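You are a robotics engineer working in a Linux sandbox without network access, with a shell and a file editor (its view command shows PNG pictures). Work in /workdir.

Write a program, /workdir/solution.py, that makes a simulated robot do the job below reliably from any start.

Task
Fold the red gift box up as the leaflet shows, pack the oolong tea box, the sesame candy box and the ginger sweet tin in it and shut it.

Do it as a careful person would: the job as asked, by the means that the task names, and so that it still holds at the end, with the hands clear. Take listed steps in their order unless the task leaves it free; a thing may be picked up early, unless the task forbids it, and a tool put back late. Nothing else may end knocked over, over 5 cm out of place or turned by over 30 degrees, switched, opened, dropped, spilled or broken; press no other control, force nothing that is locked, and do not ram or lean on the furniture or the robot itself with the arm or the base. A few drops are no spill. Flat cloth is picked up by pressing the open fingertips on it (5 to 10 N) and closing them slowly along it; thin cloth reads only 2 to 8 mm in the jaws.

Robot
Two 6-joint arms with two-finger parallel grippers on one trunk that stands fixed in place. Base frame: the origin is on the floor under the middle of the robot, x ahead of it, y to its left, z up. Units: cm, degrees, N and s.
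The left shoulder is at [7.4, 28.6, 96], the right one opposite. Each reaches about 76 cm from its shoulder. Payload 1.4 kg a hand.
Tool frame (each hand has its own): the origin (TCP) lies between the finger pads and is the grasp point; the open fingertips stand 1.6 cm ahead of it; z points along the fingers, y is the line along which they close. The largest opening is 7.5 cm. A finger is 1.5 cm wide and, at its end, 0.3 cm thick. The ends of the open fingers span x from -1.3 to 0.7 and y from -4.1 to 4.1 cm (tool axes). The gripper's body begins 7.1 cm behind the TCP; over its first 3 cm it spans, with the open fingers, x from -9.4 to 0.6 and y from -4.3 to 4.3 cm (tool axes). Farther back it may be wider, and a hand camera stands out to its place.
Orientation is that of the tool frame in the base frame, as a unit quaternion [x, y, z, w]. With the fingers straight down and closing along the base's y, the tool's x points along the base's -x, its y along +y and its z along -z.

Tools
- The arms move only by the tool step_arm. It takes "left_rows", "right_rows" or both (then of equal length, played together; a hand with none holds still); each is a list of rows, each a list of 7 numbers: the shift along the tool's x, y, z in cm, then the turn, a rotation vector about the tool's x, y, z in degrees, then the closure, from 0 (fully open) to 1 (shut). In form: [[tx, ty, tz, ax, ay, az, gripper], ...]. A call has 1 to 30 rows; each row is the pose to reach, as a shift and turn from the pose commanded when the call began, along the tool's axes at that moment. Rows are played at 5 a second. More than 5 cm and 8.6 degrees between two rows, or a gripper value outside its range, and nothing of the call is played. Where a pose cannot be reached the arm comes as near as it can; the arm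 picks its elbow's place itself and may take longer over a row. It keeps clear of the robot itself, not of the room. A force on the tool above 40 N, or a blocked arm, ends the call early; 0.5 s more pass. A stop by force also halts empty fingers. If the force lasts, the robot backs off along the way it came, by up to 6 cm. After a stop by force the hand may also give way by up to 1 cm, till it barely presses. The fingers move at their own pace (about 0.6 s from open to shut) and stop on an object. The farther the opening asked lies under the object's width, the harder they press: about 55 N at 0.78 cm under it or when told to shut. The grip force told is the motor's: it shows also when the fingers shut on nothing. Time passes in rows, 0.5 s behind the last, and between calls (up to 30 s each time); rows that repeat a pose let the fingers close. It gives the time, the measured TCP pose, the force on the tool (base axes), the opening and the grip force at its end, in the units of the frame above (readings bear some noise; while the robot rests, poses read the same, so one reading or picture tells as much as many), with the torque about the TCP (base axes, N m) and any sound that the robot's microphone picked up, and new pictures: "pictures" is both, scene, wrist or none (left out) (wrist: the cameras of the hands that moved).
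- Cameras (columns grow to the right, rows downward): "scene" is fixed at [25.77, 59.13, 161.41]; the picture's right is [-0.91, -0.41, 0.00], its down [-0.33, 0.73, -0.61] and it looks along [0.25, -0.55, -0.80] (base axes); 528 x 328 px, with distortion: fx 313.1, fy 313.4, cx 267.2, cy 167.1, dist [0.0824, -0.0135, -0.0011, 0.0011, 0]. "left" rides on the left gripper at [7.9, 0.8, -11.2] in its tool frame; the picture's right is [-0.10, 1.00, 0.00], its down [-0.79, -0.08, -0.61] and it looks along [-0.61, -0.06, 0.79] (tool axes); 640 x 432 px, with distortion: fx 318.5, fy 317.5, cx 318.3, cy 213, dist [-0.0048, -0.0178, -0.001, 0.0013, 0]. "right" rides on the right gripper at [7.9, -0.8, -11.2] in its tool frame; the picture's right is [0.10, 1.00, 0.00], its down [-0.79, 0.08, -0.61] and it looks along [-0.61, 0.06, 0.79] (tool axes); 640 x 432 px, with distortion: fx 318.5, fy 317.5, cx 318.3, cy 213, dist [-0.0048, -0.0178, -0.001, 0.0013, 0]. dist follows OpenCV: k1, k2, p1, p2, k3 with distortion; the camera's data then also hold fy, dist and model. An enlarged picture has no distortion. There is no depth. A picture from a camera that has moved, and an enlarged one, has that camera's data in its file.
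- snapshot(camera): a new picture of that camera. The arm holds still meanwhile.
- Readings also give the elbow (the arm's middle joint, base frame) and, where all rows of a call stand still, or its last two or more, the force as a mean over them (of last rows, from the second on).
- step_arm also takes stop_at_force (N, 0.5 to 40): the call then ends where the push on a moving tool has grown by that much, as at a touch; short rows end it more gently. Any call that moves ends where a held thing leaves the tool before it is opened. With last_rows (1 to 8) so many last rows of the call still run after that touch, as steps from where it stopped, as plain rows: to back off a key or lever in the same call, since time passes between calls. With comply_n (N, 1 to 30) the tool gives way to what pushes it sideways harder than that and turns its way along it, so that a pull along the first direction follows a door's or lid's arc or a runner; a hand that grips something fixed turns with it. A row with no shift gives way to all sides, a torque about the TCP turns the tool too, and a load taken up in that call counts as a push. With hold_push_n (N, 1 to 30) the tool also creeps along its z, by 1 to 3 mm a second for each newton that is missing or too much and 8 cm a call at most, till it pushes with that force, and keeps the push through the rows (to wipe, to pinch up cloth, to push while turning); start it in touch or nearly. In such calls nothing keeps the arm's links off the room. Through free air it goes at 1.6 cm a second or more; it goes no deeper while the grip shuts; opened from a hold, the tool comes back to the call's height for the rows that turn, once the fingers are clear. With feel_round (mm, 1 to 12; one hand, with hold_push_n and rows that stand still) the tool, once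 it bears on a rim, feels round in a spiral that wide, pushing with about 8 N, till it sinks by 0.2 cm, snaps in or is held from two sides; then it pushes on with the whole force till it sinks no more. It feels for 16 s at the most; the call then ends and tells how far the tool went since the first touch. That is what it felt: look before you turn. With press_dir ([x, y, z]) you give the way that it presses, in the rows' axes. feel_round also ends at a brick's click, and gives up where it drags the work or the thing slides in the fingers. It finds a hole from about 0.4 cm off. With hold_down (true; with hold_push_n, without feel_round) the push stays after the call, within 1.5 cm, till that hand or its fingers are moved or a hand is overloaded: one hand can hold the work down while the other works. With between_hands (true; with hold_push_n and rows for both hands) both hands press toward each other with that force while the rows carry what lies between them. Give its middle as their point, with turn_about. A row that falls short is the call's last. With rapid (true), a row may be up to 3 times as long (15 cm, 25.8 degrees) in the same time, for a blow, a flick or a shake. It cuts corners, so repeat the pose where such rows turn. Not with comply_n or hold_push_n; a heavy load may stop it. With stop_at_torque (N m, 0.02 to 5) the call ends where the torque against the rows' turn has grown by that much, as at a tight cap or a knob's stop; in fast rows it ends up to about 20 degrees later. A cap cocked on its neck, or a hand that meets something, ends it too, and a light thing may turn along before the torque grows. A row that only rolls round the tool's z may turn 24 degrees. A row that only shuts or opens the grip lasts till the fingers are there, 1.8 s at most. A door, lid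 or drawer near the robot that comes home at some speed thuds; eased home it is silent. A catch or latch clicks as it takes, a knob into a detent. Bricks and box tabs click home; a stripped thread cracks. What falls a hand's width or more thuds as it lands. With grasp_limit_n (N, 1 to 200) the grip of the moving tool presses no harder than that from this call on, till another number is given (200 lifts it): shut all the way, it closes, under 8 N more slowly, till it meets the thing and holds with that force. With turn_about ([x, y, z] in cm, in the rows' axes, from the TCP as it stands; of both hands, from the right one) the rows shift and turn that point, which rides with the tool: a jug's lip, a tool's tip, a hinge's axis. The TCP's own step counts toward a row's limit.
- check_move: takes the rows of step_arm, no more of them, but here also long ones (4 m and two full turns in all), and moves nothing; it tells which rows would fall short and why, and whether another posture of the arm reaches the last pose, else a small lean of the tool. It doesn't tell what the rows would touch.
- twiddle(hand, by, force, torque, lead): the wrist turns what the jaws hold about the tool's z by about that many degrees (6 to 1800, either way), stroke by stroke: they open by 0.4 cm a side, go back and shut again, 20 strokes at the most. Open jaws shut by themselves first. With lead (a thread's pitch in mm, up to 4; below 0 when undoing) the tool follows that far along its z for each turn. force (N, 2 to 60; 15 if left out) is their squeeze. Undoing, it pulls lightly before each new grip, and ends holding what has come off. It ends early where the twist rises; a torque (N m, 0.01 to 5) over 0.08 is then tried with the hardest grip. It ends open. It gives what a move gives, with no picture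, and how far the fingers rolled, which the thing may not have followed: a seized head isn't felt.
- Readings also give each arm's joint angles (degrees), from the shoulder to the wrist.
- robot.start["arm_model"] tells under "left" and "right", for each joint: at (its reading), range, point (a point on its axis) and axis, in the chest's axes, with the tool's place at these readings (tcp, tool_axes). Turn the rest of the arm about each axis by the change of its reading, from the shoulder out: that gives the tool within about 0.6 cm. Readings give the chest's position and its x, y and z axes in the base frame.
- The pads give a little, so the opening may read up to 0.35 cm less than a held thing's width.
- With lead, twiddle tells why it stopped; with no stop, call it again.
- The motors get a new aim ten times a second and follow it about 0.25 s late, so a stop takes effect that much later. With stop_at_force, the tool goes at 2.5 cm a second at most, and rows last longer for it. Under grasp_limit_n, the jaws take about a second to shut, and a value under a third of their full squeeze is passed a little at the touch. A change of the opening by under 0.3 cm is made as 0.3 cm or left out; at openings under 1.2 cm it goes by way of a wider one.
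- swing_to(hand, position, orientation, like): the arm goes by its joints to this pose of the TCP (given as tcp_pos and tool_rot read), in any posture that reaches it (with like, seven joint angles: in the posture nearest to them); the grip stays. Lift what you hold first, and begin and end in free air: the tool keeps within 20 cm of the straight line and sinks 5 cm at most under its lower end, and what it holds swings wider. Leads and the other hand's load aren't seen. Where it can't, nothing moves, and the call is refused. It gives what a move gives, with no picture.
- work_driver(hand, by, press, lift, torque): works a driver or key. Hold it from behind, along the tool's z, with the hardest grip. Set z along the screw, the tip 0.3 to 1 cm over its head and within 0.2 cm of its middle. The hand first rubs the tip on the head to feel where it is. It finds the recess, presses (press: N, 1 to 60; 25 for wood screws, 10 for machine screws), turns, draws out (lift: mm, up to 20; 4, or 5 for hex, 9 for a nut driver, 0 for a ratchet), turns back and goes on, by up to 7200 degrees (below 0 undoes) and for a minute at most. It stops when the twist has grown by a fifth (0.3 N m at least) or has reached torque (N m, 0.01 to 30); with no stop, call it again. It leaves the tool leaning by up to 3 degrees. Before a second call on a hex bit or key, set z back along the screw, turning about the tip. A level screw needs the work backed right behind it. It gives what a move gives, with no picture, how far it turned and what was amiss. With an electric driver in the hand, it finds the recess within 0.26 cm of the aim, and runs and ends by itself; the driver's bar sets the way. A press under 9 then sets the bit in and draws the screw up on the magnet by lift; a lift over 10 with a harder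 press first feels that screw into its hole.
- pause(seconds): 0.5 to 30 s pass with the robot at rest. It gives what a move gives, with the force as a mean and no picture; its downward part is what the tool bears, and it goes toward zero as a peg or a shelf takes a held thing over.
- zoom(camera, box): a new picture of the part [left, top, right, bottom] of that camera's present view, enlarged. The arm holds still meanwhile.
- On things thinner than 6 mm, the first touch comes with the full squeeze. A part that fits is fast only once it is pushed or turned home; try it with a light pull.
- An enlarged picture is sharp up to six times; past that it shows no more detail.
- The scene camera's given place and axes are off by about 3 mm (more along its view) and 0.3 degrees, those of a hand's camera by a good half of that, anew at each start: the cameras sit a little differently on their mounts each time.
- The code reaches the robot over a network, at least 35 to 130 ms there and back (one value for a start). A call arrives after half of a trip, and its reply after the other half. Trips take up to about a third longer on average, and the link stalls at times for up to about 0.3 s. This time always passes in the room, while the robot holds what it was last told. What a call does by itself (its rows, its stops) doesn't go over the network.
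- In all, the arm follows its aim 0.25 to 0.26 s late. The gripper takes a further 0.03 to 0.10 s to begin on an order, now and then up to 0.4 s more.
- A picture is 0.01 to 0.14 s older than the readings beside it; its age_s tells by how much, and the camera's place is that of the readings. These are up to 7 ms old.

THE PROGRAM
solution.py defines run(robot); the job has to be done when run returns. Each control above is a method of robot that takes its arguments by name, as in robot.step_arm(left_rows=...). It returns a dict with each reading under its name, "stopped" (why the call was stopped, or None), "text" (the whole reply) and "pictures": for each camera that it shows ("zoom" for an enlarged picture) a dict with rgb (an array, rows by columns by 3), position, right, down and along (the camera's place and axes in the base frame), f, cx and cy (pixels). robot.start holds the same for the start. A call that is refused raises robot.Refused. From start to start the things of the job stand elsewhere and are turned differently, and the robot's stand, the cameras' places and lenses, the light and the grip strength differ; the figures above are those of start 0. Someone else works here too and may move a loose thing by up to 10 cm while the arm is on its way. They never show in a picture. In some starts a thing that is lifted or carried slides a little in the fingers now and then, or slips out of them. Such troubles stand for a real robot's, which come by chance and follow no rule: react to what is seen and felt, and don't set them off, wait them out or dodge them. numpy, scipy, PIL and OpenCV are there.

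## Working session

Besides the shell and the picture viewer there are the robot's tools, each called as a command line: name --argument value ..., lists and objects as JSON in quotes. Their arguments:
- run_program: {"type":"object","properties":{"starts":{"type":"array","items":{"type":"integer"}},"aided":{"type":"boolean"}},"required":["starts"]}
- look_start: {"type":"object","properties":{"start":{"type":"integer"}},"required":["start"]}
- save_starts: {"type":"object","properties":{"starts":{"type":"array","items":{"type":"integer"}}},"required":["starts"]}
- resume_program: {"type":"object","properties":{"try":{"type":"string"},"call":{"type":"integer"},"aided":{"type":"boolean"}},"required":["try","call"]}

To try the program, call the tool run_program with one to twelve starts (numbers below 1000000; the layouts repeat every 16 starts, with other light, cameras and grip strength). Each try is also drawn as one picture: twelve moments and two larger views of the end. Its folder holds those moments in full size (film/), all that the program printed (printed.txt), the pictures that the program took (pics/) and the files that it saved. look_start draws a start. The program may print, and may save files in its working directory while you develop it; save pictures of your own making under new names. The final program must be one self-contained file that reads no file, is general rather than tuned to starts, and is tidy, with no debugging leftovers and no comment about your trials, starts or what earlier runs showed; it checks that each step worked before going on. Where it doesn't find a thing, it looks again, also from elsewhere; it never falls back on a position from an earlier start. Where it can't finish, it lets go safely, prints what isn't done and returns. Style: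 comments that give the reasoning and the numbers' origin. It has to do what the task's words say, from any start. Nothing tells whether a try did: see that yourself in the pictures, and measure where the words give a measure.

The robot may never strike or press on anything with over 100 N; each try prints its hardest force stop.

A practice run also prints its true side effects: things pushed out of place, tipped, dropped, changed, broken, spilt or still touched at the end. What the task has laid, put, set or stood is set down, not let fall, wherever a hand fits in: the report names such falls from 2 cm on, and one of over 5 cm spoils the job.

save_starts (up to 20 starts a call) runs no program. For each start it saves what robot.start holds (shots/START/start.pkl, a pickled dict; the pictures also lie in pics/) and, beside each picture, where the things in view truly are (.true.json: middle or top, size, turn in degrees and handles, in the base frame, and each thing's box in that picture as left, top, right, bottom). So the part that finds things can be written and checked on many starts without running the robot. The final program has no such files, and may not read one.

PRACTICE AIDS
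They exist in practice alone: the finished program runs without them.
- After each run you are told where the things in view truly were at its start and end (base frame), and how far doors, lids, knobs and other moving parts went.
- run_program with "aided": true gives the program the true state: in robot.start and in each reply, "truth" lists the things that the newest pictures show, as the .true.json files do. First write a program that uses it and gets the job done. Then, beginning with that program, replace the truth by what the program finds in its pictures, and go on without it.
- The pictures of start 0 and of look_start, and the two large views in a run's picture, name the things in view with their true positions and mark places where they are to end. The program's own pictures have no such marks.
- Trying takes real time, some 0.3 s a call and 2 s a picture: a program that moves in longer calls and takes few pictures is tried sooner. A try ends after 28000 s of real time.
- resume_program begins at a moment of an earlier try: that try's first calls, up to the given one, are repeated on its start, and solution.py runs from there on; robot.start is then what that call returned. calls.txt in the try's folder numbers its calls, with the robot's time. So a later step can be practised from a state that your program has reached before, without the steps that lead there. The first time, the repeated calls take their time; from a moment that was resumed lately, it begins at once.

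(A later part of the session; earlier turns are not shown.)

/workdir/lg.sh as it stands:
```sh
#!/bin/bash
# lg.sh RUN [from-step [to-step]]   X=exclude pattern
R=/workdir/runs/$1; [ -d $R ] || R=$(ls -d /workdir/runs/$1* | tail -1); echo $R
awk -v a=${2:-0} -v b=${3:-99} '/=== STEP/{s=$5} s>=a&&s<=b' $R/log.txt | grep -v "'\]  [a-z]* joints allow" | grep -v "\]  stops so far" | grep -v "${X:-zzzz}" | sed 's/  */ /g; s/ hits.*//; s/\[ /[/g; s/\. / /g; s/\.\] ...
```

```bash
cd /workdir && cat s3_see.py
```

```text
# -------------------------------------------------------------------------------------- seeing

def border_samples(step=.45):
    """Points along the panels' borders: panel, x, y and outward normal in the flat blank, and
    kind (0 crease, 1 cut edge, 2 edge of a slot)."""
    samples = []
    for i, (name, (_, point, axis, outline, cuts)) in enumerate(PANELS.items()):
        sides = list(zip(outline, outline[1:] + outline[:1]))
        if cuts is None:
            k = 1 if axis[0] else 0
            cut = [(a, b) for a, b in sides if not a[k] == b[k] == point[k]]
        else:
            cut = [side for line in cuts for side in zip(line, line[1:])]
        creases = [(a, b) for a, b in sides if (a, b) not in cut and np.hypot(*np.subtract(a, b)) > 3
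                   and not (a[1] == b[1] < -13 or abs(a[0] + b[0]) > 49)]
        slots = [side for s in SLOTS for side in zip(s, s[1:] + s[:1])] if name == 'floor' else []
        for kind, lines in enumerate((creases, cut, slots)):
            for a, b in lines:
                d = np.subtract(b, a)
                length = np.hypot(*d)
                count = max(1, int(length / step / (1 if kind else 2)))
                samples += [(i, *(a + d * (t + .5) / count), d[1] / length, -d[0] / length, kind) for t in range(count)]
    return np.array(samples)


def hung_on(name):
    return [name] + [x for child in HINGES if PANELS[child][0] == name for x in hung_on(child)]


SAMPLES = border_samples()
SAMPLE_PANEL, SAMPLE_KIND = SAMPLES[:, 0].astype(int), SAMPLES[:, 5]
TURNS_WITH = {name: np.isin(SAMPLE_PANEL, [NAMES.index(x) for x in hung_on(name)]) for name in HINGES}
EVERY_SAMPLE = np.arange(len(SAMPLES))
CORNERS = np.array([np.resize(OUTLINE[name], (12, 2)) for name in NAMES])
INWARD = (np.array([np.resize(np.roll(OUTLINE[name], -1, 0), (12, 2)) for name in NAMES]) - CORNERS) @ ((0, 1), (-1, 0))
RIM = {name: np.linspace(OUTLINE[name], np.roll(OUTLINE[name], -1, 0), 3, False, axis=1).reshape(-1, 2) for name in NAMES}


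def stacked(frames):
    return [np.array([frames[name][k] for name in NAMES]) for k in (0, 1)]


def border_points(frames, i=EVERY_SAMPLE):
    """The samples' places in the card's middle, their outward normals and their panels' normals."""
    R, t = (x[SAMPLE_PANEL[i]] for x in stacked(frames))
    return (t + np.einsum('nij,nj->ni', R[:, :, :2], SAMPLES[i, 1:3]),
            np.einsum('nij,nj->ni', R[:, :, :2], SAMPLES[i, 3:5]), R[:, :, 2])


def ray_hits(frames, eye, points):
    """For rays from the eye through the points (at 1): where each panel is met, else inf."""
    R, t = stacked(frames)
    start, way = (eye - t)[:, None] @ R, (points - eye) @ R
    s = -start[..., 2] / np.where(np.abs(way[..., 2]) < 1e-9, 1e-9, way[..., 2])
    met = start[..., :2] + s[..., None] * way[..., :2]
    inside = (INWARD @ met.swapaxes(1, 2) >= (CORNERS * INWARD).sum(2)[..., None]).all(1)
    return np.where(inside & (s > 0), s, np.inf)


def project(camera, points):
    d = points - camera['position']
    z = np.maximum(d @ camera['along'], .5)
    x, y = d @ camera['right'] / z, d @ camera['down'] / z
    if camera.get('dist') is not None:
        k1, k2, p1, p2, k3 = camera['dist']
        r2 = np.minimum(x * x + y * y, 2.5)
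        k = 1 + r2 * (k1 + r2 * (k2 + r2 * k3))
        x, y = x * k + 2 * p1 * x * y + p2 * (r2 + 2 * x * x), y * k + p1 * (r2 + 2 * y * y) + 2 * p2 * x * y
    return np.stack([camera['f'] * x + camera['cx'], (camera.get('fy') or camera['f']) * y + camera['cy']], -1)


def sample(image, u):
    return cv2.remap(image, np.float32(u[..., 0]), np.float32(u[..., 1]), cv2.INTER_LINEAR, borderValue=0)


MAP = np.dstack(np.meshgrid(np.arange(0., 91), np.arange(-60., 81), indexing='ij'))    # 1 cm cells


def map_pixels(camera, height=0):
    return project(camera, np.dstack([MAP, np.full(MAP.shape[:2], TABLE + height)]))


def white_balance(picture):
    """The gains that give the table's wood the colour it has in neutral light."""
    colours = sample(picture['rgb'], map_pixels(picture)[35:68, 15:110]).reshape(-1, 3) + 4.
    r, g, b = colours.T
    wood = colours[(r < 1.7 * g) & (g > 1.2 * b) & (g > 50)]
    return np.float32((159, 135, 100) / np.median(wood, 0)) if len(wood) > 50 else np.ones(3, np.float32)


class View:
    """A picture, its colour classes and the error of its camera's place (shift, turn about pivot).

    Classes go by the logarithms of red/green and green/blue, which shade leaves unchanged:
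    wood reads (0.17, 0.3), the red card (0.9, 0.1) and the arms (0, 0).
    """

    def __init__(self, picture, gains, pivot=None, error=(0,) * 6, doubt=(1e-3, 1e-3)):
        self.picture, self.hits = picture, 0
        self.pivot = np.array(picture['position'] if pivot is None else pivot, float)
        self.error, self.prior, self.doubt = np.array(error, float), np.array(error, float), np.repeat(doubt, 3)
        r, g, b = cv2.split((cv2.GaussianBlur(picture['rgb'].astype(np.float32), (0, 0), .6) + 4) * gains)
        self.rg, self.gb = np.log(r / g), np.log(g / b)
        self.red = np.float32((self.rg > .62) & (self.gb < .35 + .3 * (self.rg - .62)))
        self.pale = np.float32((self.rg < .5) & (self.gb > .16) & (g > 38))     # wood, or cut card
        self.wood = np.float32((np.abs(self.rg - .2) < .11) & (np.abs(self.gb - .36) < .13) & (g > 50))
        self.level = g - .42 * r        # about 0 on red card, however it is lit
        self.grey = np.float32((np.hypot(self.rg, self.gb) < .2) | (self.rg < .5) & (g < 45))     # the arms
        self.evidence = None

    def colour(self, name):
        rg, gb = self.rg, self.gb
        return np.float32({'green': (rg < -.2) & (gb > .1), 'yellow': (gb > .72) & (rg > 0) & (rg < .48),
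                           'orange': (rg > .48) & (gb > .44 + .4 * np.maximum(rg - .62, 0))}[name])

    def from_above(self, image, height=0):
        return sample(image, map_pixels(self.camera(), height))

    def camera(self):
        R = from_vector(self.error[3:])
        axes = {k: R @ np.array(self.picture[k]) for k in ('right', 'down', 'along')}
        position = self.pivot + self.error[:3] + R @ (np.array(self.picture['position']) - self.pivot)
        return {**self.picture, **axes, 'position': position}

    def painted(self, frames, names):
        """Where these panels are, in a picture a quarter as wide."""
        camera, mask = self.camera(), np.zeros(np.array(self.red.shape) // 4, np.uint8)
        rims = [RIM[name] @ frames[name][0][:, :2].T + frames[name][1] for name in names]
        points = np.vstack(rims)
        pixels = np.int32(4 * project(camera, points).clip(-3000, 3000) - 6)
        ahead, ends = (points - camera['position']) @ camera['along'] > 2, np.cumsum([len(rim) for rim in rims])
        for u, kept in zip(np.split(pixels, ends[:-1]), np.split(ahead, ends[:-1])):
            if kept.sum() > 2:
                cv2.fillConvexPoly(mask, u[kept], 1, shift=4)
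        return mask

    def weigh(self, box):
        """Each quarter-size pixel's say on whether card is there, in square cm: red for, and other
        colours against, but for the arms, the lid's print and the things to pack, which hide card.
        Beyond the table there is red furniture."""
        camera, (height, width) = self.camera(), np.array(self.red.shape) // 4
        bright = cv2.dilate(np.float32((self.gb > .65) | (self.rg < -.25)), np.ones((5, 5), np.uint8))
        red, cover = (cv2.resize(image[:4 * height, :4 * width], (width, height), interpolation=cv2.INTER_AREA)
                      for image in (self.red, np.maximum(self.grey, bright)))
        v, u = 4 * np.mgrid[:height, :width][..., None] + 1.5
        rays = camera['along'] + ((u - camera['cx']) * camera['right'] + (v - camera['cy']) * camera['down']) / camera['f']
        x, y, _ = (camera['position'] + rays * (TABLE - camera['position'][2]) / np.minimum(rays[..., 2:], -1e-3)).T
        on_table = ((x < 74) & (y > -49) & (y < 70) & (x > 10)).T
        area = (4 * np.linalg.norm(box.origin - camera['position']) / camera['f']) ** 2
        self.evidence = np.float32(area * (red * on_table - np.maximum(1 - red - cover, 0)))


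def best_match(inside, around, polygons, turns):
    """The place (x, y, heading) on the map at which the polygons cover most of `inside` and a
    2 cm rim round them most of `around`, and that sum for each square cm of the polygons."""
    best = (None, -np.inf)
    for turn in turns:
        shape = np.zeros((320, 320), np.uint8)      # drawn four times finer than the map
        for polygon in polygons:
            cv2.fillConvexPoly(shape, np.int32(4 * (polygon @ rot_z(turn)[1::-1, :2].T) + 162), 1)
        shape, wider = (cv2.resize(np.float32(image), (80, 80), interpolation=cv2.INTER_AREA)
                        for image in (shape, cv2.dilate(shape, np.ones((17, 17), np.uint8))))
        score = sum(cv2.filter2D(np.float32(image), -1, kernel, borderType=cv2.BORDER_CONSTANT)
                    for image, kernel in ((inside, shape), (around, wider - shape)))
        score = score[15:70] / shape.sum()          # beyond x = 70 stands the leaflet
        i, j = np.unravel_index(score.argmax(), score.shape)
        if score[i, j] > best[1]:
            best = vec(*MAP[15 + i, j], turn), score[i, j]
    return best


def visible(frames, camera, shape, among=EVERY_SAMPLE):
    """The samples that should show as an edge of red: their numbers, places, pixels and normals."""
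    middle, out, up = border_points(frames, among)
    eye = camera['position']
    up = up * np.sign(((eye - middle) * up).sum(1))[:, None]
    P = middle + HALF_CARD * up
    distance = np.linalg.norm(eye - P, axis=1)
    ray = (eye - P) / distance[:, None]
    u, along, beyond = project(camera, np.array([P, P + .05 * np.cross(up, out), P + .05 * out]))
    n = (along - u) @ ((0, -1), (1, 0)) / (np.linalg.norm(along - u, axis=1)[:, None] + 1e-9)
    n *= np.sign(((beyond - u) * n).sum(1))[:, None]
    i = np.flatnonzero(((P - eye) @ camera['along'] > 4) & (u > 4).all(1) & (u < np.array(shape[1::-1]) - 5).all(1)
                       & ((ray * up).sum(1) > .13))
    pixel, across = distance[i] / camera['f'], n[i, :1] * camera['right'] + n[i, 1:] * camera['down']
    inside = ray_hits(frames, eye, P[i] - 2.5 * pixel[:, None] * across)
    inside[SAMPLE_PANEL[among[i]], np.arange(len(i))] = np.inf
    cut_face = 2 * HALF_CARD * np.abs((up[i] * across).sum(1)) * ((ray[i] * out[i]).sum(1) > 0)
    outside = ray_hits(frames, eye, P[i] + (cut_face + .1 + 2 * pixel)[:, None] * across).min(0)
    kind = SAMPLE_KIND[among[i]]
    shows_cut = (kind == 2) | (kind == 1) & (cut_face > 1.5 * pixel)
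    i = i[(inside.min(0) > 1) & (np.isinf(outside) | shows_cut & (outside > 1))]
    return among[i], P[i], u[i], n[i]


def find_edges(view, u, n, reach):
    """Along each normal, how many pixels away red card gives way to wood or to a pale cut edge."""
    s = np.arange(-reach - 3, reach + 3.01, .5)
    line = u[:, None] + n[:, None] * s[None, :, None]
    level, red, pale = (sample(image, line) for image in (view.level, view.red, view.pale))
    pale_beyond = np.maximum(np.maximum(pale[:, 12:], pale[:, 10:-2]), pale[:, 8:-4])
    rise = (level[:, 7:-5] - level[:, 5:-7]) * ((red[:, :-12] > .5) & (pale_beyond > .5))
    s = s[6:-6]
    best = ((.9 * np.minimum(rise, 25) + .1 * rise) * (1 - .5 * np.abs(s) / reach)).argmax(1)
    weight = np.maximum(rise, 0) ** 2 * (np.abs(s - s[best, None]) <= 1.01)
    return (weight * s).sum(1) / (weight.sum(1) + 1e-9), rise[np.arange(len(u)), best] > 5


def edge_score(view, frames, among=EVERY_SAMPLE, tolerance=.25):
    """A point for each sample on an edge in the picture, less some for each that is not, unless
    an arm covers the spot."""
    camera = view.camera()
    i, P, u, n = visible(frames, camera, view.red.shape, among)
    if not len(i):
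        return 0
    width = np.clip(tolerance * camera['f'] / np.linalg.norm(P - camera['position'], axis=1), 1.5, 5)
    off, found = find_edges(view, u, n, 8)
    hidden = sample(view.grey, u[:, None] + n[:, None] * vec(-4, 0, 4)[:, None]).max(1)
    return np.where(found, 1.4 * np.exp(-.5 * (off / width) ** 2) - .4, -.4 * (1 - hidden)).sum()


def refine(box, views, hinges, moved, reaches, prior=None, among=EVERY_SAMPLE):
    """Fit the cameras' errors, the box's place and the hinges (name: doubt) to the edges found."""
    def state(b):
        return np.r_[b.place, [b.angles[name] for name in hinges]]

    prior, count = state(prior or box), 3 + len(hinges)
    doubt = np.r_[moved, moved, 3 * moved, list(hinges.values()), np.concatenate([v.doubt for v in views])]
    for reach in reaches:
        frames, rows, offsets = box.frames(), [], []
        for m, view in enumerate(views):
            camera = view.camera()
            i, P, u, n = visible(frames, camera, view.red.shape, among)
            view.hits = 0
            if not len(i):
                continue
            off, found = find_edges(view, u, n, reach)
            i, P, n, off = i[found], P[found], n[found], off[found]
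            view.hits = int((np.abs(off) < 1.5).sum())
            d = P - camera['position']
            z = d @ camera['along']
            across = n[:, :1] * camera['right'] + n[:, 1:] * camera['down']
            slope = camera['f'] / z[:, None] * (across - ((across * d).sum(1) / z)[:, None] * camera['along'])
            J = np.zeros((len(i), len(doubt)))
            J[:, :2], J[:, 2] = slope[:, :2], np.radians(np.cross(P - box.origin, slope)[:, 2])
            for j, name in enumerate(hinges):
                parent, point, axis = PANELS[name][:3]
                R, t = frames[parent]
                J[:, 3 + j] = np.radians(np.cross(P - t - R @ vec(*point, 0), slope) @ (R @ axis)) * TURNS_WITH[name][i]
            turning = np.radians(np.cross(P - view.pivot - view.error[:3], slope))
            J[:, count + 6 * m:count + 6 * m + 6] = -np.c_[slope, turning]
            # An edge is good to 1.5 pixels and the model to 1.5 mm; creases are less sharp.
            weight = np.where(SAMPLE_KIND[i] > 0, 1, .5) / np.hypot(1.5, .15 * camera['f'] / z)
            rows.append(J * weight[:, None])
            offsets.append(off * weight)
        if not rows:
            return
        J, off = np.vstack(rows), np.concatenate(offsets)
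        strayed = np.r_[state(box) - prior, np.concatenate([v.error - v.prior for v in views])]
        step = np.zeros(len(doubt))
        for scale in (reach / 4, reach / 7, reach / 10):
            trust = 1 / (1 + ((off - J @ step) / max(scale, .4)) ** 2)
            step = np.linalg.solve(J.T @ (J * trust[:, None]) + np.diag(doubt ** -2.),
                                   J.T @ (trust * off) - strayed / doubt ** 2)
        box.place += step[:3]
        for name, change in zip(hinges, step[3:]):
            box.angles[name] += change
        for view, change in zip(views, step[count:].reshape(-1, 6)):
            view.error += change


def locked(box):
    """Once both side walls have clicked in, the four walls stand square."""
    square = all(box.angles[hand + ' wall top'] > 80 for hand in END)
    return {name: 90 for name in ('front wall', 'back wall', 'left outer wall', 'right outer wall') if square}


def creeping(box, doubt, names=HINGES):
    """Folded card never keeps its angle exactly."""
    return {name: doubt for name in names if abs(box.angles.get(name, 0)) > 3 and name not in locked(box)}


def settle(box, views, moved, names=NAMES, elsewhere=()):
    """Fit the box's place and the cameras' errors to these panels. A wide search can fasten on
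    wrong edges, so what it finds counts only if it explains more of the pictures than a narrow one."""
    among = np.flatnonzero(np.isin(SAMPLE_PANEL, [NAMES.index(name) for name in names]))
    errors, hinges, tried = [view.error.copy() for view in views], creeping(box, 2, names), []
    narrow, wide = (8, 5, 3, 3), (32, 20, 12, 7, 4, 3)
    for place, reaches in ((box.place, narrow), (box.place, wide), *[(place, wide[1:]) for place in elsewhere]):
        trial = Box(place, box.angles)
        for view, error in zip(views, errors):
            view.error = error.copy()
        refine(trial, views, hinges, moved, reaches, among=among)
        strayed = np.concatenate([(view.error - view.prior) / view.doubt for view in views]
                                 + [[(trial.angles[name] - box.angles[name]) / 4 for name in hinges]])
        score = sum(edge_score(view, trial.frames(), among, .1) for view in views) - 3 * strayed @ strayed
        score -= 5 * np.log1p((((trial.place - box.place) / (1, 1, 3) / max(moved, 1)) ** 2).sum())
        tried.append((score, trial, [(view.error, view.hits) for view in views]))
    _, best, fits = max(tried, key=lambda t: t[0])
    box.place, box.angles = best.place, best.angles
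    for view, fit in zip(views, fits):
        view.error, view.hits = fit


def register(box, view):
    settle(box.copy(), [view], 1e-3)


def other_places(box, view, still):
    """If panels that have not been turned lie where the picture shows none, the box may have been
    moved: gives the place at which its outline suits the picture better, if there is one."""
    def cost(place):
        return -(view.evidence * view.painted(Box(place, box.angles).frames(), NAMES)).sum()

    missing = -(view.evidence * view.painted(box.frames(), still)).clip(None, 0).sum()
    if missing < 6:
        return []
    axes = np.diag([1, 1, 3])
    starts = [box.place] + [box.place + (7 * cos(a), 7 * sin(a), 0) for a in range(0, 360, 60) if missing > 20]
    best = min((descend(cost, start, axes, (3, 1.5)) for start in starts), key=cost)
    best = descend(cost, best, axes, (.8, .4))
    return [best] if cost(best) < cost(box.place) - 8 else []


def scan(box, views, axis, guess, doubts, spread):
    """Turn hinges together (name: share) to where outline and edges suit the pictures best."""
    name = next(iter(axis))
    moving, frames = hung_on(name), box.frames()
    among = np.flatnonzero(TURNS_WITH[name])
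    stride = 1 + len(among) // 150
    open_to = [view.evidence * (1 - view.painted(frames, [x for x in NAMES if x not in moving])) for view in views]

    def score(turn):
        angles = {x: box.angles[x] + share * turn for x, share in axis.items()}
        frames = Box(box.place, {**box.angles, **angles}).frames()
        return (sum(1.5 * (free * view.painted(frames, moving)).sum() + stride * edge_score(view, frames, among[::stride])
                    for view, free in zip(views, open_to))
                - 4 * sum(np.log1p(((angle - guess[x]) / doubts[x]) ** 2) for x, angle in angles.items()))

    def possible(x, angle):
        # A flap laid flat on the lid would not show, so it would suit any picture.
        highest = guess[x] + 25 if PANELS[x][0] == 'lid' else 170
        return (-75 if 'ear' in x or x in ('lid', 'tuck flap') else -30 if 'wing' in x else -8) < angle < highest

    turns = [turn for turn in np.arange(-(spread // 4), spread // 4 + 1) * 4
             if turn == 0 or all(possible(x, box.angles[x] + share * turn) for x, share in axis.items())]
    best = max(turns, key=score)
    best = max(best + vec(0, -2, -1, 1, 2), key=score)
    for x, share in axis.items():
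        box.angles[x] += share * best


def follow(box, views, hinges, moved):
    """Fit the box to the pictures; the first is the scene's. `hinges` (name: doubt) have been turned."""
    fixed = {} if any('top' in name for name in hinges) else locked(box)
    box.angles.update(fixed)
    hinges = {name: doubt for name, doubt in hinges.items() if name not in fixed}
    loose = [name for name in HINGES if hinges.get(name, 0) > 4]
    still = [name for name in NAMES if not any(name in hung_on(x) for x in loose)]
    for view in views:
        view.weigh(box)
    guess = dict(box.angles)
    settle(box, views, moved, still, other_places(box, views[0], still))
    # A panel can also turn while the one that hangs on it keeps its direction.
    axes = [{name: 1} for name in loose if 'top' not in name]
    axes += [{a: 1, c: -1} for a in loose for c in loose if c in hung_on(a)[1:] and 'ear' not in c and 'top' not in a + c]
    for first in (True, False)[:len(axes)]:
        for axis in axes:
            doubt = min(hinges[name] for name in axis)
            scan(box, views, axis, guess, hinges, (180 if doubt >= 7 else 3 * doubt) if first else 12)
    prior = Box(box.place, {**guess, **{name: box.angles[name] for name in loose}})
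    doubts = {**creeping(box, 1.5), **{name: min(doubt, 5) for name, doubt in hinges.items()}}
    refine(box, views, doubts, moved, (10, 6, 4, 3), prior)
```

```bash
cd /workdir && cat s4_bot.py
```

```text
# ------------------------------------------------------------------------------------ the robot

class Offsets:
    """An arm's true joint angles less the read ones, from what its camera has seen.

    About 2 degrees of them are fixed, 0.6 change with the posture and 0.4 with the moment's load
    and play; the scene camera's error adds a fixed 0.5 cm. A Gaussian process sorts these out, so
    that the latest picture counts where it was taken and all the others further off.
    """

    def __init__(self, arm):
        self.arm, self.seen = arm, []

    def shared(self, q):
        """How much of the error at each sighting is found again at joint angles q (square degrees)."""
        return np.array([2 ** 2 + .6 ** 2 * np.exp(-np.linalg.norm(q - there) / 100) for there, _ in self.seen])

    def add(self, q, error):
        self.seen = self.seen[-39:] + [(q, error)]
        count, J = len(self.seen), np.array([self.arm.jacobian(there) for there, _ in self.seen])
        joints = np.array([self.shared(there) for there, _ in self.seen]) + .4 ** 2 * np.eye(count)
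        K = np.einsum('ab,aij,bkj->aibk', joints, J, J) + np.diag([.5 ** 2] * 3 + [0] * 3)[:, None]
        K = K.reshape(6 * count, -1) + np.diag(np.tile([.07 ** 2] * 3 + [.2 ** 2] * 3, count))
        weights = np.linalg.solve(K, np.concatenate([error for _, error in self.seen])).reshape(-1, 6)
        self.pulls, self.shift = np.einsum('aij,ai->aj', J, weights), .5 ** 2 * weights[:, :3].sum(0)

    def at(self, q):
        if not self.seen:
            return np.zeros(6)
        shares, J = self.shared(q), self.arm.jacobian(q)
        shares[-1] += .4 ** 2 * np.exp(-np.linalg.norm(q - self.seen[-1][0]) / 40)
        return shares @ self.pulls + J.T @ np.linalg.solve(J @ J.T + .002 * np.eye(6), (*self.shift, 0, 0, 0))


class Bot:
    """The robot, and what is known about the things in front of it."""

    def __init__(self, robot):
        self.robot, self.now = robot, robot.start
        chest = np.array(self.now['chest position'])
        self.arm = {h: Arm(self.now['arm_model'][h], chest, h) for h in END}
        self.command = {h: self.reading(h) for h in END}
        self.closure = {h: closure_for(self.width(h)) for h in END}
        self.offsets = {h: Offsets(self.arm[h]) for h in END}
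        self.trim = {h: np.zeros(6) for h in END}       # added to the command to cancel a lag
        self.goal = {}                                  # each hand's latest goal
        self.load = {h: [] for h in END}                # tool-frame spheres of what a hand carries
        self.scene = self.now['pictures']['scene']
        self.gains = {}                                 # each camera's white balance
        self.box = self.tray = self.edge = self.grip = None

    # ---- readings

    def joints(self, hand):
        return np.array(self.now[hand + '_joint angles'])[Arm.JOINTS]

    def width(self, hand):
        return float(self.now[hand + '_width'])

    def reading(self, hand):
        return np.array(self.now[hand + '_tcp_pos']), Rotation.from_quat(self.now[hand + '_tool_rot']).as_matrix()

    def error(self, hand):
        """Shift and turn that take the tool from where it is read to where it is."""
        q = self.joints(hand)
        return self.arm[hand].jacobian(q) @ self.offsets[hand].at(q)

    def pose(self, hand):
        (p, R), error = self.reading(hand), self.error(hand)
        return p + error[:3], from_vector(error[3:]) @ R

    def tip(self, hand, point=TIP):
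        """Where a point of the tool is in the box frame."""
        p, R = self.pose(hand)
        return self.box.R.T @ (p + R @ point - self.box.origin)

    def angle(self, *hinges):
        return sum(self.box.angles[name] for name in hinges)

    # ---- moves

    def at(self, place, R, closure=None, point=TIP, force=None):
        """The goal that puts a point of the tool at `place`; all is given in the box frame."""
        B = self.box.R
        return Goal(self.box.origin + B @ (np.array(place, float) - R @ point), B @ R, closure,
                    None if force is None else B @ np.array(force, float))

    def aim(self, hand, goal):
        """The pose to command. The joints are springs, so a force is a matter of aiming beyond."""
        if goal.raw:
            return goal.p, goal.R
        arm = self.arm[hand]
        q, miss = arm.inverse(goal.p, goal.R, self.joints(hand), 12)
        if miss > .1:
            q = arm.solve(goal.p, goal.R)[0]
        p1, R1, points, axes = arm.chain(q)
        q = q - self.offsets[hand].at(q - self.offsets[hand].at(q)) + self.trim[hand]
        if goal.force is not None:
            q = q + np.degrees(np.cross(axes, p1 + R1 @ goal.on - points) @ goal.force / 100 / STIFFNESS)
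        p2, R2 = arm.pose(q)
        return goal.p + p2 - p1, R2 @ R1.T @ goal.R

    def rows(self, hand, goals, speed, turn):
        """Poses through the goals, at most `speed` cm and `turn` degrees apart, all within reach."""
        arm, q, closure = self.arm[hand], self.joints(hand), self.closure[hand]
        rows, last = [], self.command[hand]
        for goal in goals:
            self.goal[hand] = goal
            closure = closure if goal.closure is None else goal.closure
            target = self.aim(hand, goal)
            for p, R in between(last, target, steps(last, target, speed, turn)):
                q, miss = arm.inverse(p, R, q)
                if miss > .1:
                    p, R = arm.pose(np.clip(q, arm.low + 1, arm.high - 1))
                rows.append((p, R, closure))
            last = target
        return rows

    def play(self, rows, **options):
        """Send up to 30 of the rows; gives how many of them were played."""
        call, source, last = {h: [] for h in rows}, [], dict(self.command)
        for i, row in enumerate(zip(*rows.values())):
            count = max(steps(last[h], r, 4.9, 8.5) for h, r in zip(rows, row))
            if i and len(source) + count > 30:
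                break
            source += [i] * count
            for h, (p, R, closure) in zip(rows, row):
                p0, R0 = self.command[h]
                call[h] += [[*map(float, R0.T @ (p1 - p0)), *map(float, to_vector(R0.T @ R1)), float(closure)]
                            for p1, R1 in between(last[h], (p, R), count)]
                last[h] = p, R
        self.now = self.robot.step_arm(**{h + '_rows': call[h] for h in rows}, **options)
        done = source[-1] + 1
        if self.now['stopped']:
            # Any stop makes the measured poses the commanded ones, for both hands.
            row = re.search(r'row (\d+)', self.now['stopped'])
            done = source[min(int(row.group(1)), len(source)) - 1] + 1 if row else done
            last = {h: self.reading(h) for h in END}
        elif 'out of reach' in self.now['text']:
            last.update({h: self.reading(h) for h in rows})
        self.command = last
        self.closure.update({h: rows[h][done - 1][2] for h in rows})
        return done

    def go(self, goals, speed=3., turn=8., **options):
        """Move one or both hands through their lists of goals; gives the replies' text."""
        rows = {h: self.rows(h, goals[h], speed, turn) for h in goals}
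        count = max(map(len, rows.values()))
        rows = {h: r + r[-1:] * (count - len(r)) for h, r in rows.items()}
        text = ''
        while count:
            done = self.play(rows, **options)
            rows, count = {h: r[done:] for h, r in rows.items()}, count - done
            text, stop = text + self.now['text'], self.now['stopped']
            if not stop:
                continue
            for h in END.keys() - rows.keys():      # the stop has ended the other hand's push
                if h in self.goal and self.goal[h].force is not None:
                    self.play({h: self.rows(h, [self.goal[h]], 1.5, 8)})
            if 'left the tool' not in stop:
                raise Bumped(text)
            if any(self.load[h] for h in rows):
                raise Dropped(text)
        return text

    def move(self, hand, *goals, **options):
        return self.go({hand: goals}, **options)

    def track(self, hand, *goals, free=None, **options):
        """Go from goal to goal and trim away what lag is left, but for that along `free`.

        The wrist gives up to 0.65 cm for each newton, so a pushing tip would leave its path.
        """
        weight, limit = vec(1, 1, 1, .35, .35, .35), vec(2.5, 2.5, 2.5, 9, 9, 5)
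        for goal in goals:
            self.move(hand, goal, **options)
            p, R = self.pose(hand)
            lag = np.r_[goal.p - p, to_vector(goal.R @ R.T)]
            if free is not None:
                n = goal.force / np.linalg.norm(goal.force) if free is True else self.box.R @ free
                lag[:3] -= n * (n @ (goal.p + goal.R @ TIP - p - R @ TIP))
            J = weight[:, None] * self.arm[hand].jacobian(self.joints(hand))
            step = J.T @ np.linalg.solve(J @ J.T + .002 * np.eye(6), weight * lag)
            self.trim[hand] = np.clip(self.trim[hand] + .7 * step, -limit, limit)

    def relax(self, hand):
        self.trim[hand] = np.zeros(6)

    def wait(self, seconds):
        self.now = self.robot.pause(seconds=seconds)

    def room(self, hand, q, closure, frames, other):
        """The least gap between an arm at joint angles q and everything else."""
        S = self.arm[hand].spheres(q, closure, self.load[hand])
        gaps = [panel_gap(frames, S), sphere_gap(S, other) - .5, trunk_gap(S) + 1.5,
                (S[:, 2] - S[:, 3]).min() - TABLE - .3, q[2] / 6 - 1.5]
        return min(gaps if self.tray is None else gaps + [tray_gap(self.tray, S)])

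    def ends(self, hand, goal):
        """Joint angles of the present command and of the command for the goal."""
        self.relax(hand)
        arm = self.arm[hand]
        start = arm.inverse(*self.command[hand], self.joints(hand))[0]
        return start, np.clip(arm.solve(*self.aim(hand, goal))[0], arm.low + 1, arm.high - 1)

    def route(self, hand, postures, closure):
        """Raw goals along straight lines in joint space."""
        return [Goal(*self.arm[hand].pose(q), closure, raw=True) for q in sweep(postures)]

    def travel(self, hand, goal, wanted=2.5):
        """Go to a goal through free air, on a way that keeps `wanted` cm off everything known."""
        arm, mate = self.arm[hand], OTHER[hand]
        closure = self.closure[hand] if goal.closure is None else goal.closure
        frames = self.box.frames() if self.box else {}
        commanded = self.arm[mate].inverse(*self.command[mate], self.joints(mate))[0]
        other = np.vstack([self.arm[mate].spheres(q, self.closure[mate]) for q in (self.joints(mate), commanded)])
        start, end = self.ends(hand, goal)
        offset = (self.offsets[hand].at(start) + self.offsets[hand].at(end)) / 2

        def room(q):
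            return self.room(hand, q + offset, closure, frames, other)

        def shortfall(vias, give_up):
            # Close to a tight start or end no more room can be asked than there is.
            postures, worst = sweep([start, *vias, end]), 0
            for q in postures[::5] + postures:
                need = min([wanted] + [gap - .3 + .2 * np.linalg.norm(arm.pose(q)[0] - p) for p, gap in tight])
                worst = max(worst, need - room(q))
                if worst > give_up:
                    break
            return worst

        def raised(q, up, back):
            p, R = arm.pose(q)
            return np.clip(arm.inverse(p + (0, 0, up) - back * R[:, 2], R, q, 8)[0], arm.low + 5, arm.high - 5)

        tight = [(arm.pose(q)[0], room(q)) for q in (start, end)]
        plain = [[]] + [[raised(q, up, back) for q in (start, end)]
                        for up, back in ((5, 0), (0, 5), (12, 0), (8, 6), (22, 0), (32, 0))]
        dice, least, best = np.random.default_rng(0), 99, []
        for i in range(250):
            if i < len(plain):
                vias = plain[i]
            else:
                vias = [np.clip(q + dice.normal(size=6) * dice.choice([4, 10, 20]), arm.low + 5, arm.high - 5)
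                        for q in (best if i % 2 and best else plain[1 + i // 2 % 6])]
            lack = shortfall(vias, least)
            if lack < least:
                least, best = lack, vias
            if least <= 0:
                break
        self.move(hand, *self.route(hand, [start, *best, end], goal.closure))
        self.goal[hand] = goal

    def park(self, *hands):
        """Wait above the table's near corners, the camera looking down at the work."""
        for hand in hands:
            self.travel(hand, Goal((32, 38 if hand == 'left' else -30, 96), DOWN))

    def back_off(self, hand, by=7):
        """Take the push off, let go of the card, and draw the hand back along its fingers."""
        self.relax(hand)
        p, R = self.pose(hand)
        self.move(hand, Goal(p - .5 * R[:, 2], R), speed=1.5)
        if self.width(hand) > .08 and not self.load[hand]:
            wide = closure_for(3 if self.width(hand) < .6 else JAWS)
            self.move(hand, *[Goal(p - .5 * R[:, 2], R, min(wide, self.closure[hand]))] * 4, grasp_limit_n=40)
        self.move(hand, Goal(p - by * R[:, 2] + (0, 0, 2), R), speed=1.5)

    # ---- pictures

    def view(self, camera):
        picture = self.robot.snapshot(camera=camera)['pictures'][camera]
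        if camera not in self.gains:
            self.gains[camera] = white_balance(picture)
        if camera == 'scene':
            return View(picture, self.gains[camera])
        return View(picture, self.gains[camera], self.reading(camera)[0], self.error(camera), (.5, 1.5))

    def zoom(self, points, margin=4):
        """An enlarged picture from the scene camera that holds the points."""
        height, width = self.scene['rgb'].shape[:2]
        u = project(self.scene, points)
        pad = margin * self.scene['f'] / np.linalg.norm(points.mean(0) - self.scene['position'])
        low, high = np.clip([u.min(0) - pad, u.max(0) + pad], 0, (width, height))
        low = np.minimum(low, (width - 40, height - 25))
        window = [int(x) for x in (*low, *np.maximum(high, low + (40, 25)))]
        return View(self.robot.zoom(camera='scene', box=window)['pictures']['zoom'], self.gains['scene'])

    def learn(self, hand, view):
        """Keep the error of a hand's pose that its picture has shown, if it has shown enough edges."""
        if view.hits > 30:
            self.offsets[hand].add(self.joints(hand), view.error.copy())

    def look(self, hand):
        """Find where the hand is from its picture of the box, which is taken to be as last seen."""
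        view = self.view(hand)
        register(self.box, view)
        self.learn(hand, view)

    def see(self, *hands, guess=(), moved=1.):
        """Find the box anew with the scene camera and these hands' cameras.

        `guess` gives, for each hinge that has been turned, about what it should read and by how
        much that may be off; `moved` tells by how many cm the box may have slid. The hand that
        holds the box looks into it too, but its offsets stay as they were when it took hold.
        """
        guess = dict(guess)
        holder = [self.grip.hand] if self.grip and guess and self.grip.hand not in hands else []
        for _ in range(2):      # a box that has been moved far may lie partly outside the zoom
            before = self.box.place.copy()
            self.box.angles.update({name: angle for name, (angle, _) in guess.items()})
            views = [self.zoom(self.box.corners())] + [self.view(h) for h in (*hands, *holder)]
            follow(self.box, views, {name: doubt for name, (_, doubt) in guess.items()}, moved)
            if np.abs((self.box.place - before) / (3, 3, 12)).max() < 1:
                break
        for hand, view in zip(hands, views[1:]):
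            self.learn(hand, view)

    def approach(self, hand, goal, *hinges):
        """Travel to goal(), a place just off the box, and look, above all at these hinges; follow
        if the box has been moved."""
        for _ in range(3):
            self.travel(hand, goal())
            self.see(hand, guess={name: (self.angle(name), 6) for name in hinges})
            if np.linalg.norm(goal().p - self.goal[hand].p) < 2:
                break

    # ---- where to work

    def best_place(self, usual, keys, least_x=0):
        """A place for the box near the usual one, on the table and clear of the tray, at which
        the key poses (hand, goal at the box's present place) are well within reach."""
        B, origin = self.box.R, self.box.origin
        keys = [(self.arm[h], B.T @ (p - origin), B.T @ R, g.closure or 0) for h, g in keys for p, R in [self.aim(h, g)]]

        def cost(place):
            box = Box(place, self.box.angles)
            corners = box.corners()
            gaps = [self.clearance(box), corners[:4, 0].min() - self.edge + 1, place[0] - least_x + 2]
            for arm, p, R, closure in keys:
                q, miss = arm.solve(box.origin + box.R @ p, box.R @ R)
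                S = arm.spheres(q, closure)
                gaps += [arm.slack(q) / 5 - 2 * miss, trunk_gap(S) + .5, tray_gap(self.tray, S) + .5]
            return (np.maximum(2 - np.array(gaps), 0) ** 2).sum() + .01 * (((place - usual) / (1, 1, 1.5)) ** 2).sum()

        return descend(cost, usual, np.diag([1, 1, 3]), (4, 2, 1))

    def clearance(self, box):
        """Room between the card and the tray, or the leaflet's stand at the table's far side."""
        points = border_points(box.frames())[0][::4]
        return min(tray_gap(self.tray, np.c_[points, np.zeros(len(points))]), self.edge + 55 - points[:, 0].max())


def steps(a, b, speed, turn):
    """Into how many rows the way from pose a to pose b has to be cut."""
    ratio = max(np.linalg.norm(b[0] - a[0]) / speed, np.linalg.norm(to_vector(a[1].T @ b[1])) / turn)
    return max(1, int(np.ceil(ratio)))


def between(a, b, count):
    turn = to_vector(a[1].T @ b[1])
    return [(a[0] + (b[0] - a[0]) * t, a[1] @ from_vector(turn * t)) for t in np.arange(1, count + 1) / count]


def sweep(postures):
    """Joint angles at most 4 degrees apart along the lines from each posture to the next."""
    return [q for a, b in zip(postures, postures[1:])
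            for q in np.linspace(a, b, int(np.abs(b - a).max() / 4) + 2)[1:]]
```

```bash
cd /workdir && ls runs/085_start64 runs/086_start76 | head -50; du -sh runs; N=60 W=200 X=" go " ./lg.sh 086_start77 4 5 | tail -40; N=60 W=200 X=" go " ./lg.sh 086_start83 9 11
```

```text
runs/085_start64:
calls.txt
film.png
hash.pkl
log.txt
printed.txt
rec.pkl
solution.py
step0.pkl
step1.pkl
step10.pkl
step11.pkl
step2.pkl
step3.pkl
step4.pkl
step5.pkl
step6.pkl
step7.pkl
step8.pkl
step9.pkl

runs/086_start76:
calls.txt
film.png
log.txt
printed.txt
rec.pkl
solution.py
step0.pkl
step1.pkl
step10.pkl
step11.pkl
step12.pkl
step13.pkl
step14.pkl
step2.pkl
step3.pkl
step4.pkl
step5.pkl
step6.pkl
step7.pkl
step8.pkl
step9.pkl
719M	runs
/workdir/runs/086_start77
361  === STEP 4 end_wall right real 927
366  see lift_side:1892 [44.1 23.3 -87.8] err [0.1 -0.1 0.7]
387  see lift_side:1907 [44.1 23.9 -87.2] err [0.1 -0 0.4] Router=0(0) Rwalltop=3(5) Rinner=21(19)
391  see stand_back_wall:1919 [44.1 23.9 -87.2] err [0.1 -0 0.4]
401  see stand_back_wall:1924 [44.4 24.1 -85.7] err [0 0 -0.1] back=86(88) lid=-18(~-19)
405  see raise_side:1954 [44.4 24.1 -85.7] err [0 0 -0.2]
422  see raise_side:1958 [44.3 24.1 -85.9] err [-0 -0 0.6] Router=61(61) Rwalltop=7(10) Rinner=27(24)
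441  ! close_hem:2029 ['r'] stopped in row 3 (right hand): the held thing left the tool; the commanded pose is now the measured one stopped in row 3 (right hand): the held thing left the tool; the com
457  ! close_hem:2036 ['r'] heard: click, click
465  === STEP 5 end_ears left real 1295
465  place end_ears:2088 [44.5 12.5 -90 ]
469  see hold:1404 [44.1 12.3 -92 ] err [0.1 -0.1 0.5]
478  see __init__:1325 [44 12.2 -92.3] err [0.1 -0.1 0.3] front=91(90)
482  see hold:1404 [44.4 12.2 -92.2] err [0 -0.1 0.3]
487  see stroke:1762 [44.3 12.3 -92.3] err [0 -0 0.2] Lbackear=-43(-40)
487  learn stroke:1762 left
488  ! stroke:1764 ['l'] stopped in row 3 (left hand): the force on the tool passed its limit at 40 N (the readings are from after the stop); the commanded pose is now the measured one stopped in row 
491  ! attempt:1422 ['l'] stopped in row 2 (left hand): the force on the tool passed its limit at 40 N (the readings are from after the stop); the commanded pose is now the measured one stopped in row
493  ! hands_off:2518 ['l'] stopped in row 1 (left hand): the force on the tool passed its limit at 40 N (the readings are from after the stop); the commanded pose is now the measured one stopped in r
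494  FAILED Bumped("t: 800.8\nleft_tcp_pos: [54.94, 29.85, 75.78]\nleft_tool_rot: [-0.06, 0.884, -0.46, 0.062]\nleft_force: [4.5, 2.1, -1.3]\nleft_torque: [-0.02, 0.03, 0.01]\nleft_width: 0.0\nleft_gr
495  ! hands_off:2518 ['l'] stopped in row 1 (left hand): the force on the tool passed its limit at 40 N (the readings are from after the stop); the commanded pose is now the measured one stopped in r
496  === END real 1377
/workdir/runs/086_start83
619  === STEP 9 pack oolong tea box real 1992
627  item shift:2392 oolong True [56.3 -10 74.1 101.3] moved [0.3 -0 -0.3 -0.7] ([56.5, -9.6, 75.5], 102.0, 0)
629  item shift:2392 oolong True [56.1 -9.9 74.3 102.1] moved [-0.1 0.1 0.2 0.8] ([56.5, -9.6, 75.5], 102.0, 0)
638  see set_down:2430 [40 11.8 -122.1] err [0.1 -0.1 0.1] tuckflap=61(55) Lwalltop=90(84) Linner=90(95)
639  item set_down:2434 oolong True [39.9 13.2 84.6 -123.6] moved [-0 -0.5 -0.2 -1.5] ([39.5, 14.2, 85.6], 59.0, 5)
649  see look_in:2448 [40.1 11.8 -122.4] err [0 -0.1 -0.1] tuckflap=61(51) Lwalltop=90(84) Linner=90(95)
651  item lies_in_box:2461 oolong True [44.3 12 74.3 -122.5] moved [0.9 0.4 0 -0.1] ([43.7, 12.5, 75.4], 58.0, 0)
651  === STEP 10 pack sesame candy box real 2045
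660  item shift:2392 sesame True [49 -12.1 74.7 99.7] moved [0 -0.1 0.3 -2.3] ([49.2, -11.1, 75.3], 102.0, 0)
662  item shift:2392 sesame True [49 -11.9 74.7 101.2] moved [-0 0.2 -0 1.5] ([49.2, -11.1, 75.3], 102.0, 0)
672  see set_down:2430 [40.1 11.8 -122.3] err [0 -0.1 -0.1] tuckflap=61(51) Lwalltop=90(84) Linner=90(95)
673  item set_down:2434 sesame True [39.8 13.8 84.5 -109.3] moved [-0.9 -1.1 -0.1 13 ] ([40.8, 16.2, 85.5], 63.0, 47)
678  ! set_down:2441 ['r'] stopped in row 4 (right hand): the arm was blocked (forearm on something outside); the commanded pose is now the measured one stopped in row 4 (right hand): the arm was bloc
684  see look_in:2448 [40.9 11.7 -119 ] err [0.1 -0.1 0.2] tuckflap=61(47) Lwalltop=90(84) Linner=90(95)
686  item lies_in_box:2461 sesame True [41.2 19.2 74.3 -119 ] moved [0.7 3.5 0 -0 ] ([41.3, 18.7, 78.6], 47.0, 47)
688  item shift:2392 sesame True [41.7 19.1 75.2 -124.2] moved [0.4 -0.1 0.9 -5.2] ([41.3, 18.7, 78.6], 47.0, 47)
690  item shift:2392 sesame False [41.7 19.1 75.2 -124.2] moved [0 0 0 0] ([42.7, 20.7, 78.6], 41.0, 47)
699  item shift:2392 sesame True [47.6 23.8 75 58.5] moved [2.6 -3.2 0.8 10.5] ([42.6, 21.1, 78.5], 43.0, 43)
701  item shift:2392 sesame True [46.5 25.5 75 42 ] moved [-1.1 1.7 0.1 -16.5] ([42.8, 20.9, 78.5], 43.0, 42)
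703  item shift:2392 sesame False [46.5 25.5 75 42 ] moved [0 0 0 0] ([42.8, 20.9, 78.5], 43.0, 42)
727  item shift:2392 sesame False [45 26 74.2 48 ] moved [0 0 0 0] ([42.8, 20.9, 78.5], 43.0, 42)
751  item shift:2392 sesame False [46 27 74.2 48 ] moved [0 0 0 0] ([43.0, 21.0, 78.5], 43.0, 41)
774  item shift:2392 sesame True [45.3 22.3 74.4 52 ] moved [-0.7 -4.7 0.3 4 ] ([42.4, 20.2, 75.2], 52.0, 0)
777  item shift:2392 sesame True [46.9 24.6 74.6 52.8] moved [1.7 2.4 0.2 0.8] ([42.4, 20.2, 75.2], 52.0, 0)
779  item shift:2392 sesame True [46.6 23.3 75 54.8] moved [-0.4 -1.4 0.5 2 ] ([43.1, 20.4, 75.2], 53.0, 0)
781  item shift:2392 sesame True [44.1 20.4 75 52.8] moved [-2.5 -2.9 0 -2 ] ([43.0, 20.3, 75.2], 54.0, 0)
783  item shift:2392 sesame True [44.4 19.2 74.2 46.3] moved [0.4 -1.2 -0.8 -6.5] ([43.0, 19.7, 75.2], 53.0, 0)
785  item shift:2392 sesame True [46.5 21.6 73.5 44.8] moved [2.1 2.4 -0.7 -1.5] ([43.1, 19.5, 75.2], 53.0, 0)
801  FAILED Stuck('the sesame candy box is nowhere to be seen')
803  === END real 2335
```

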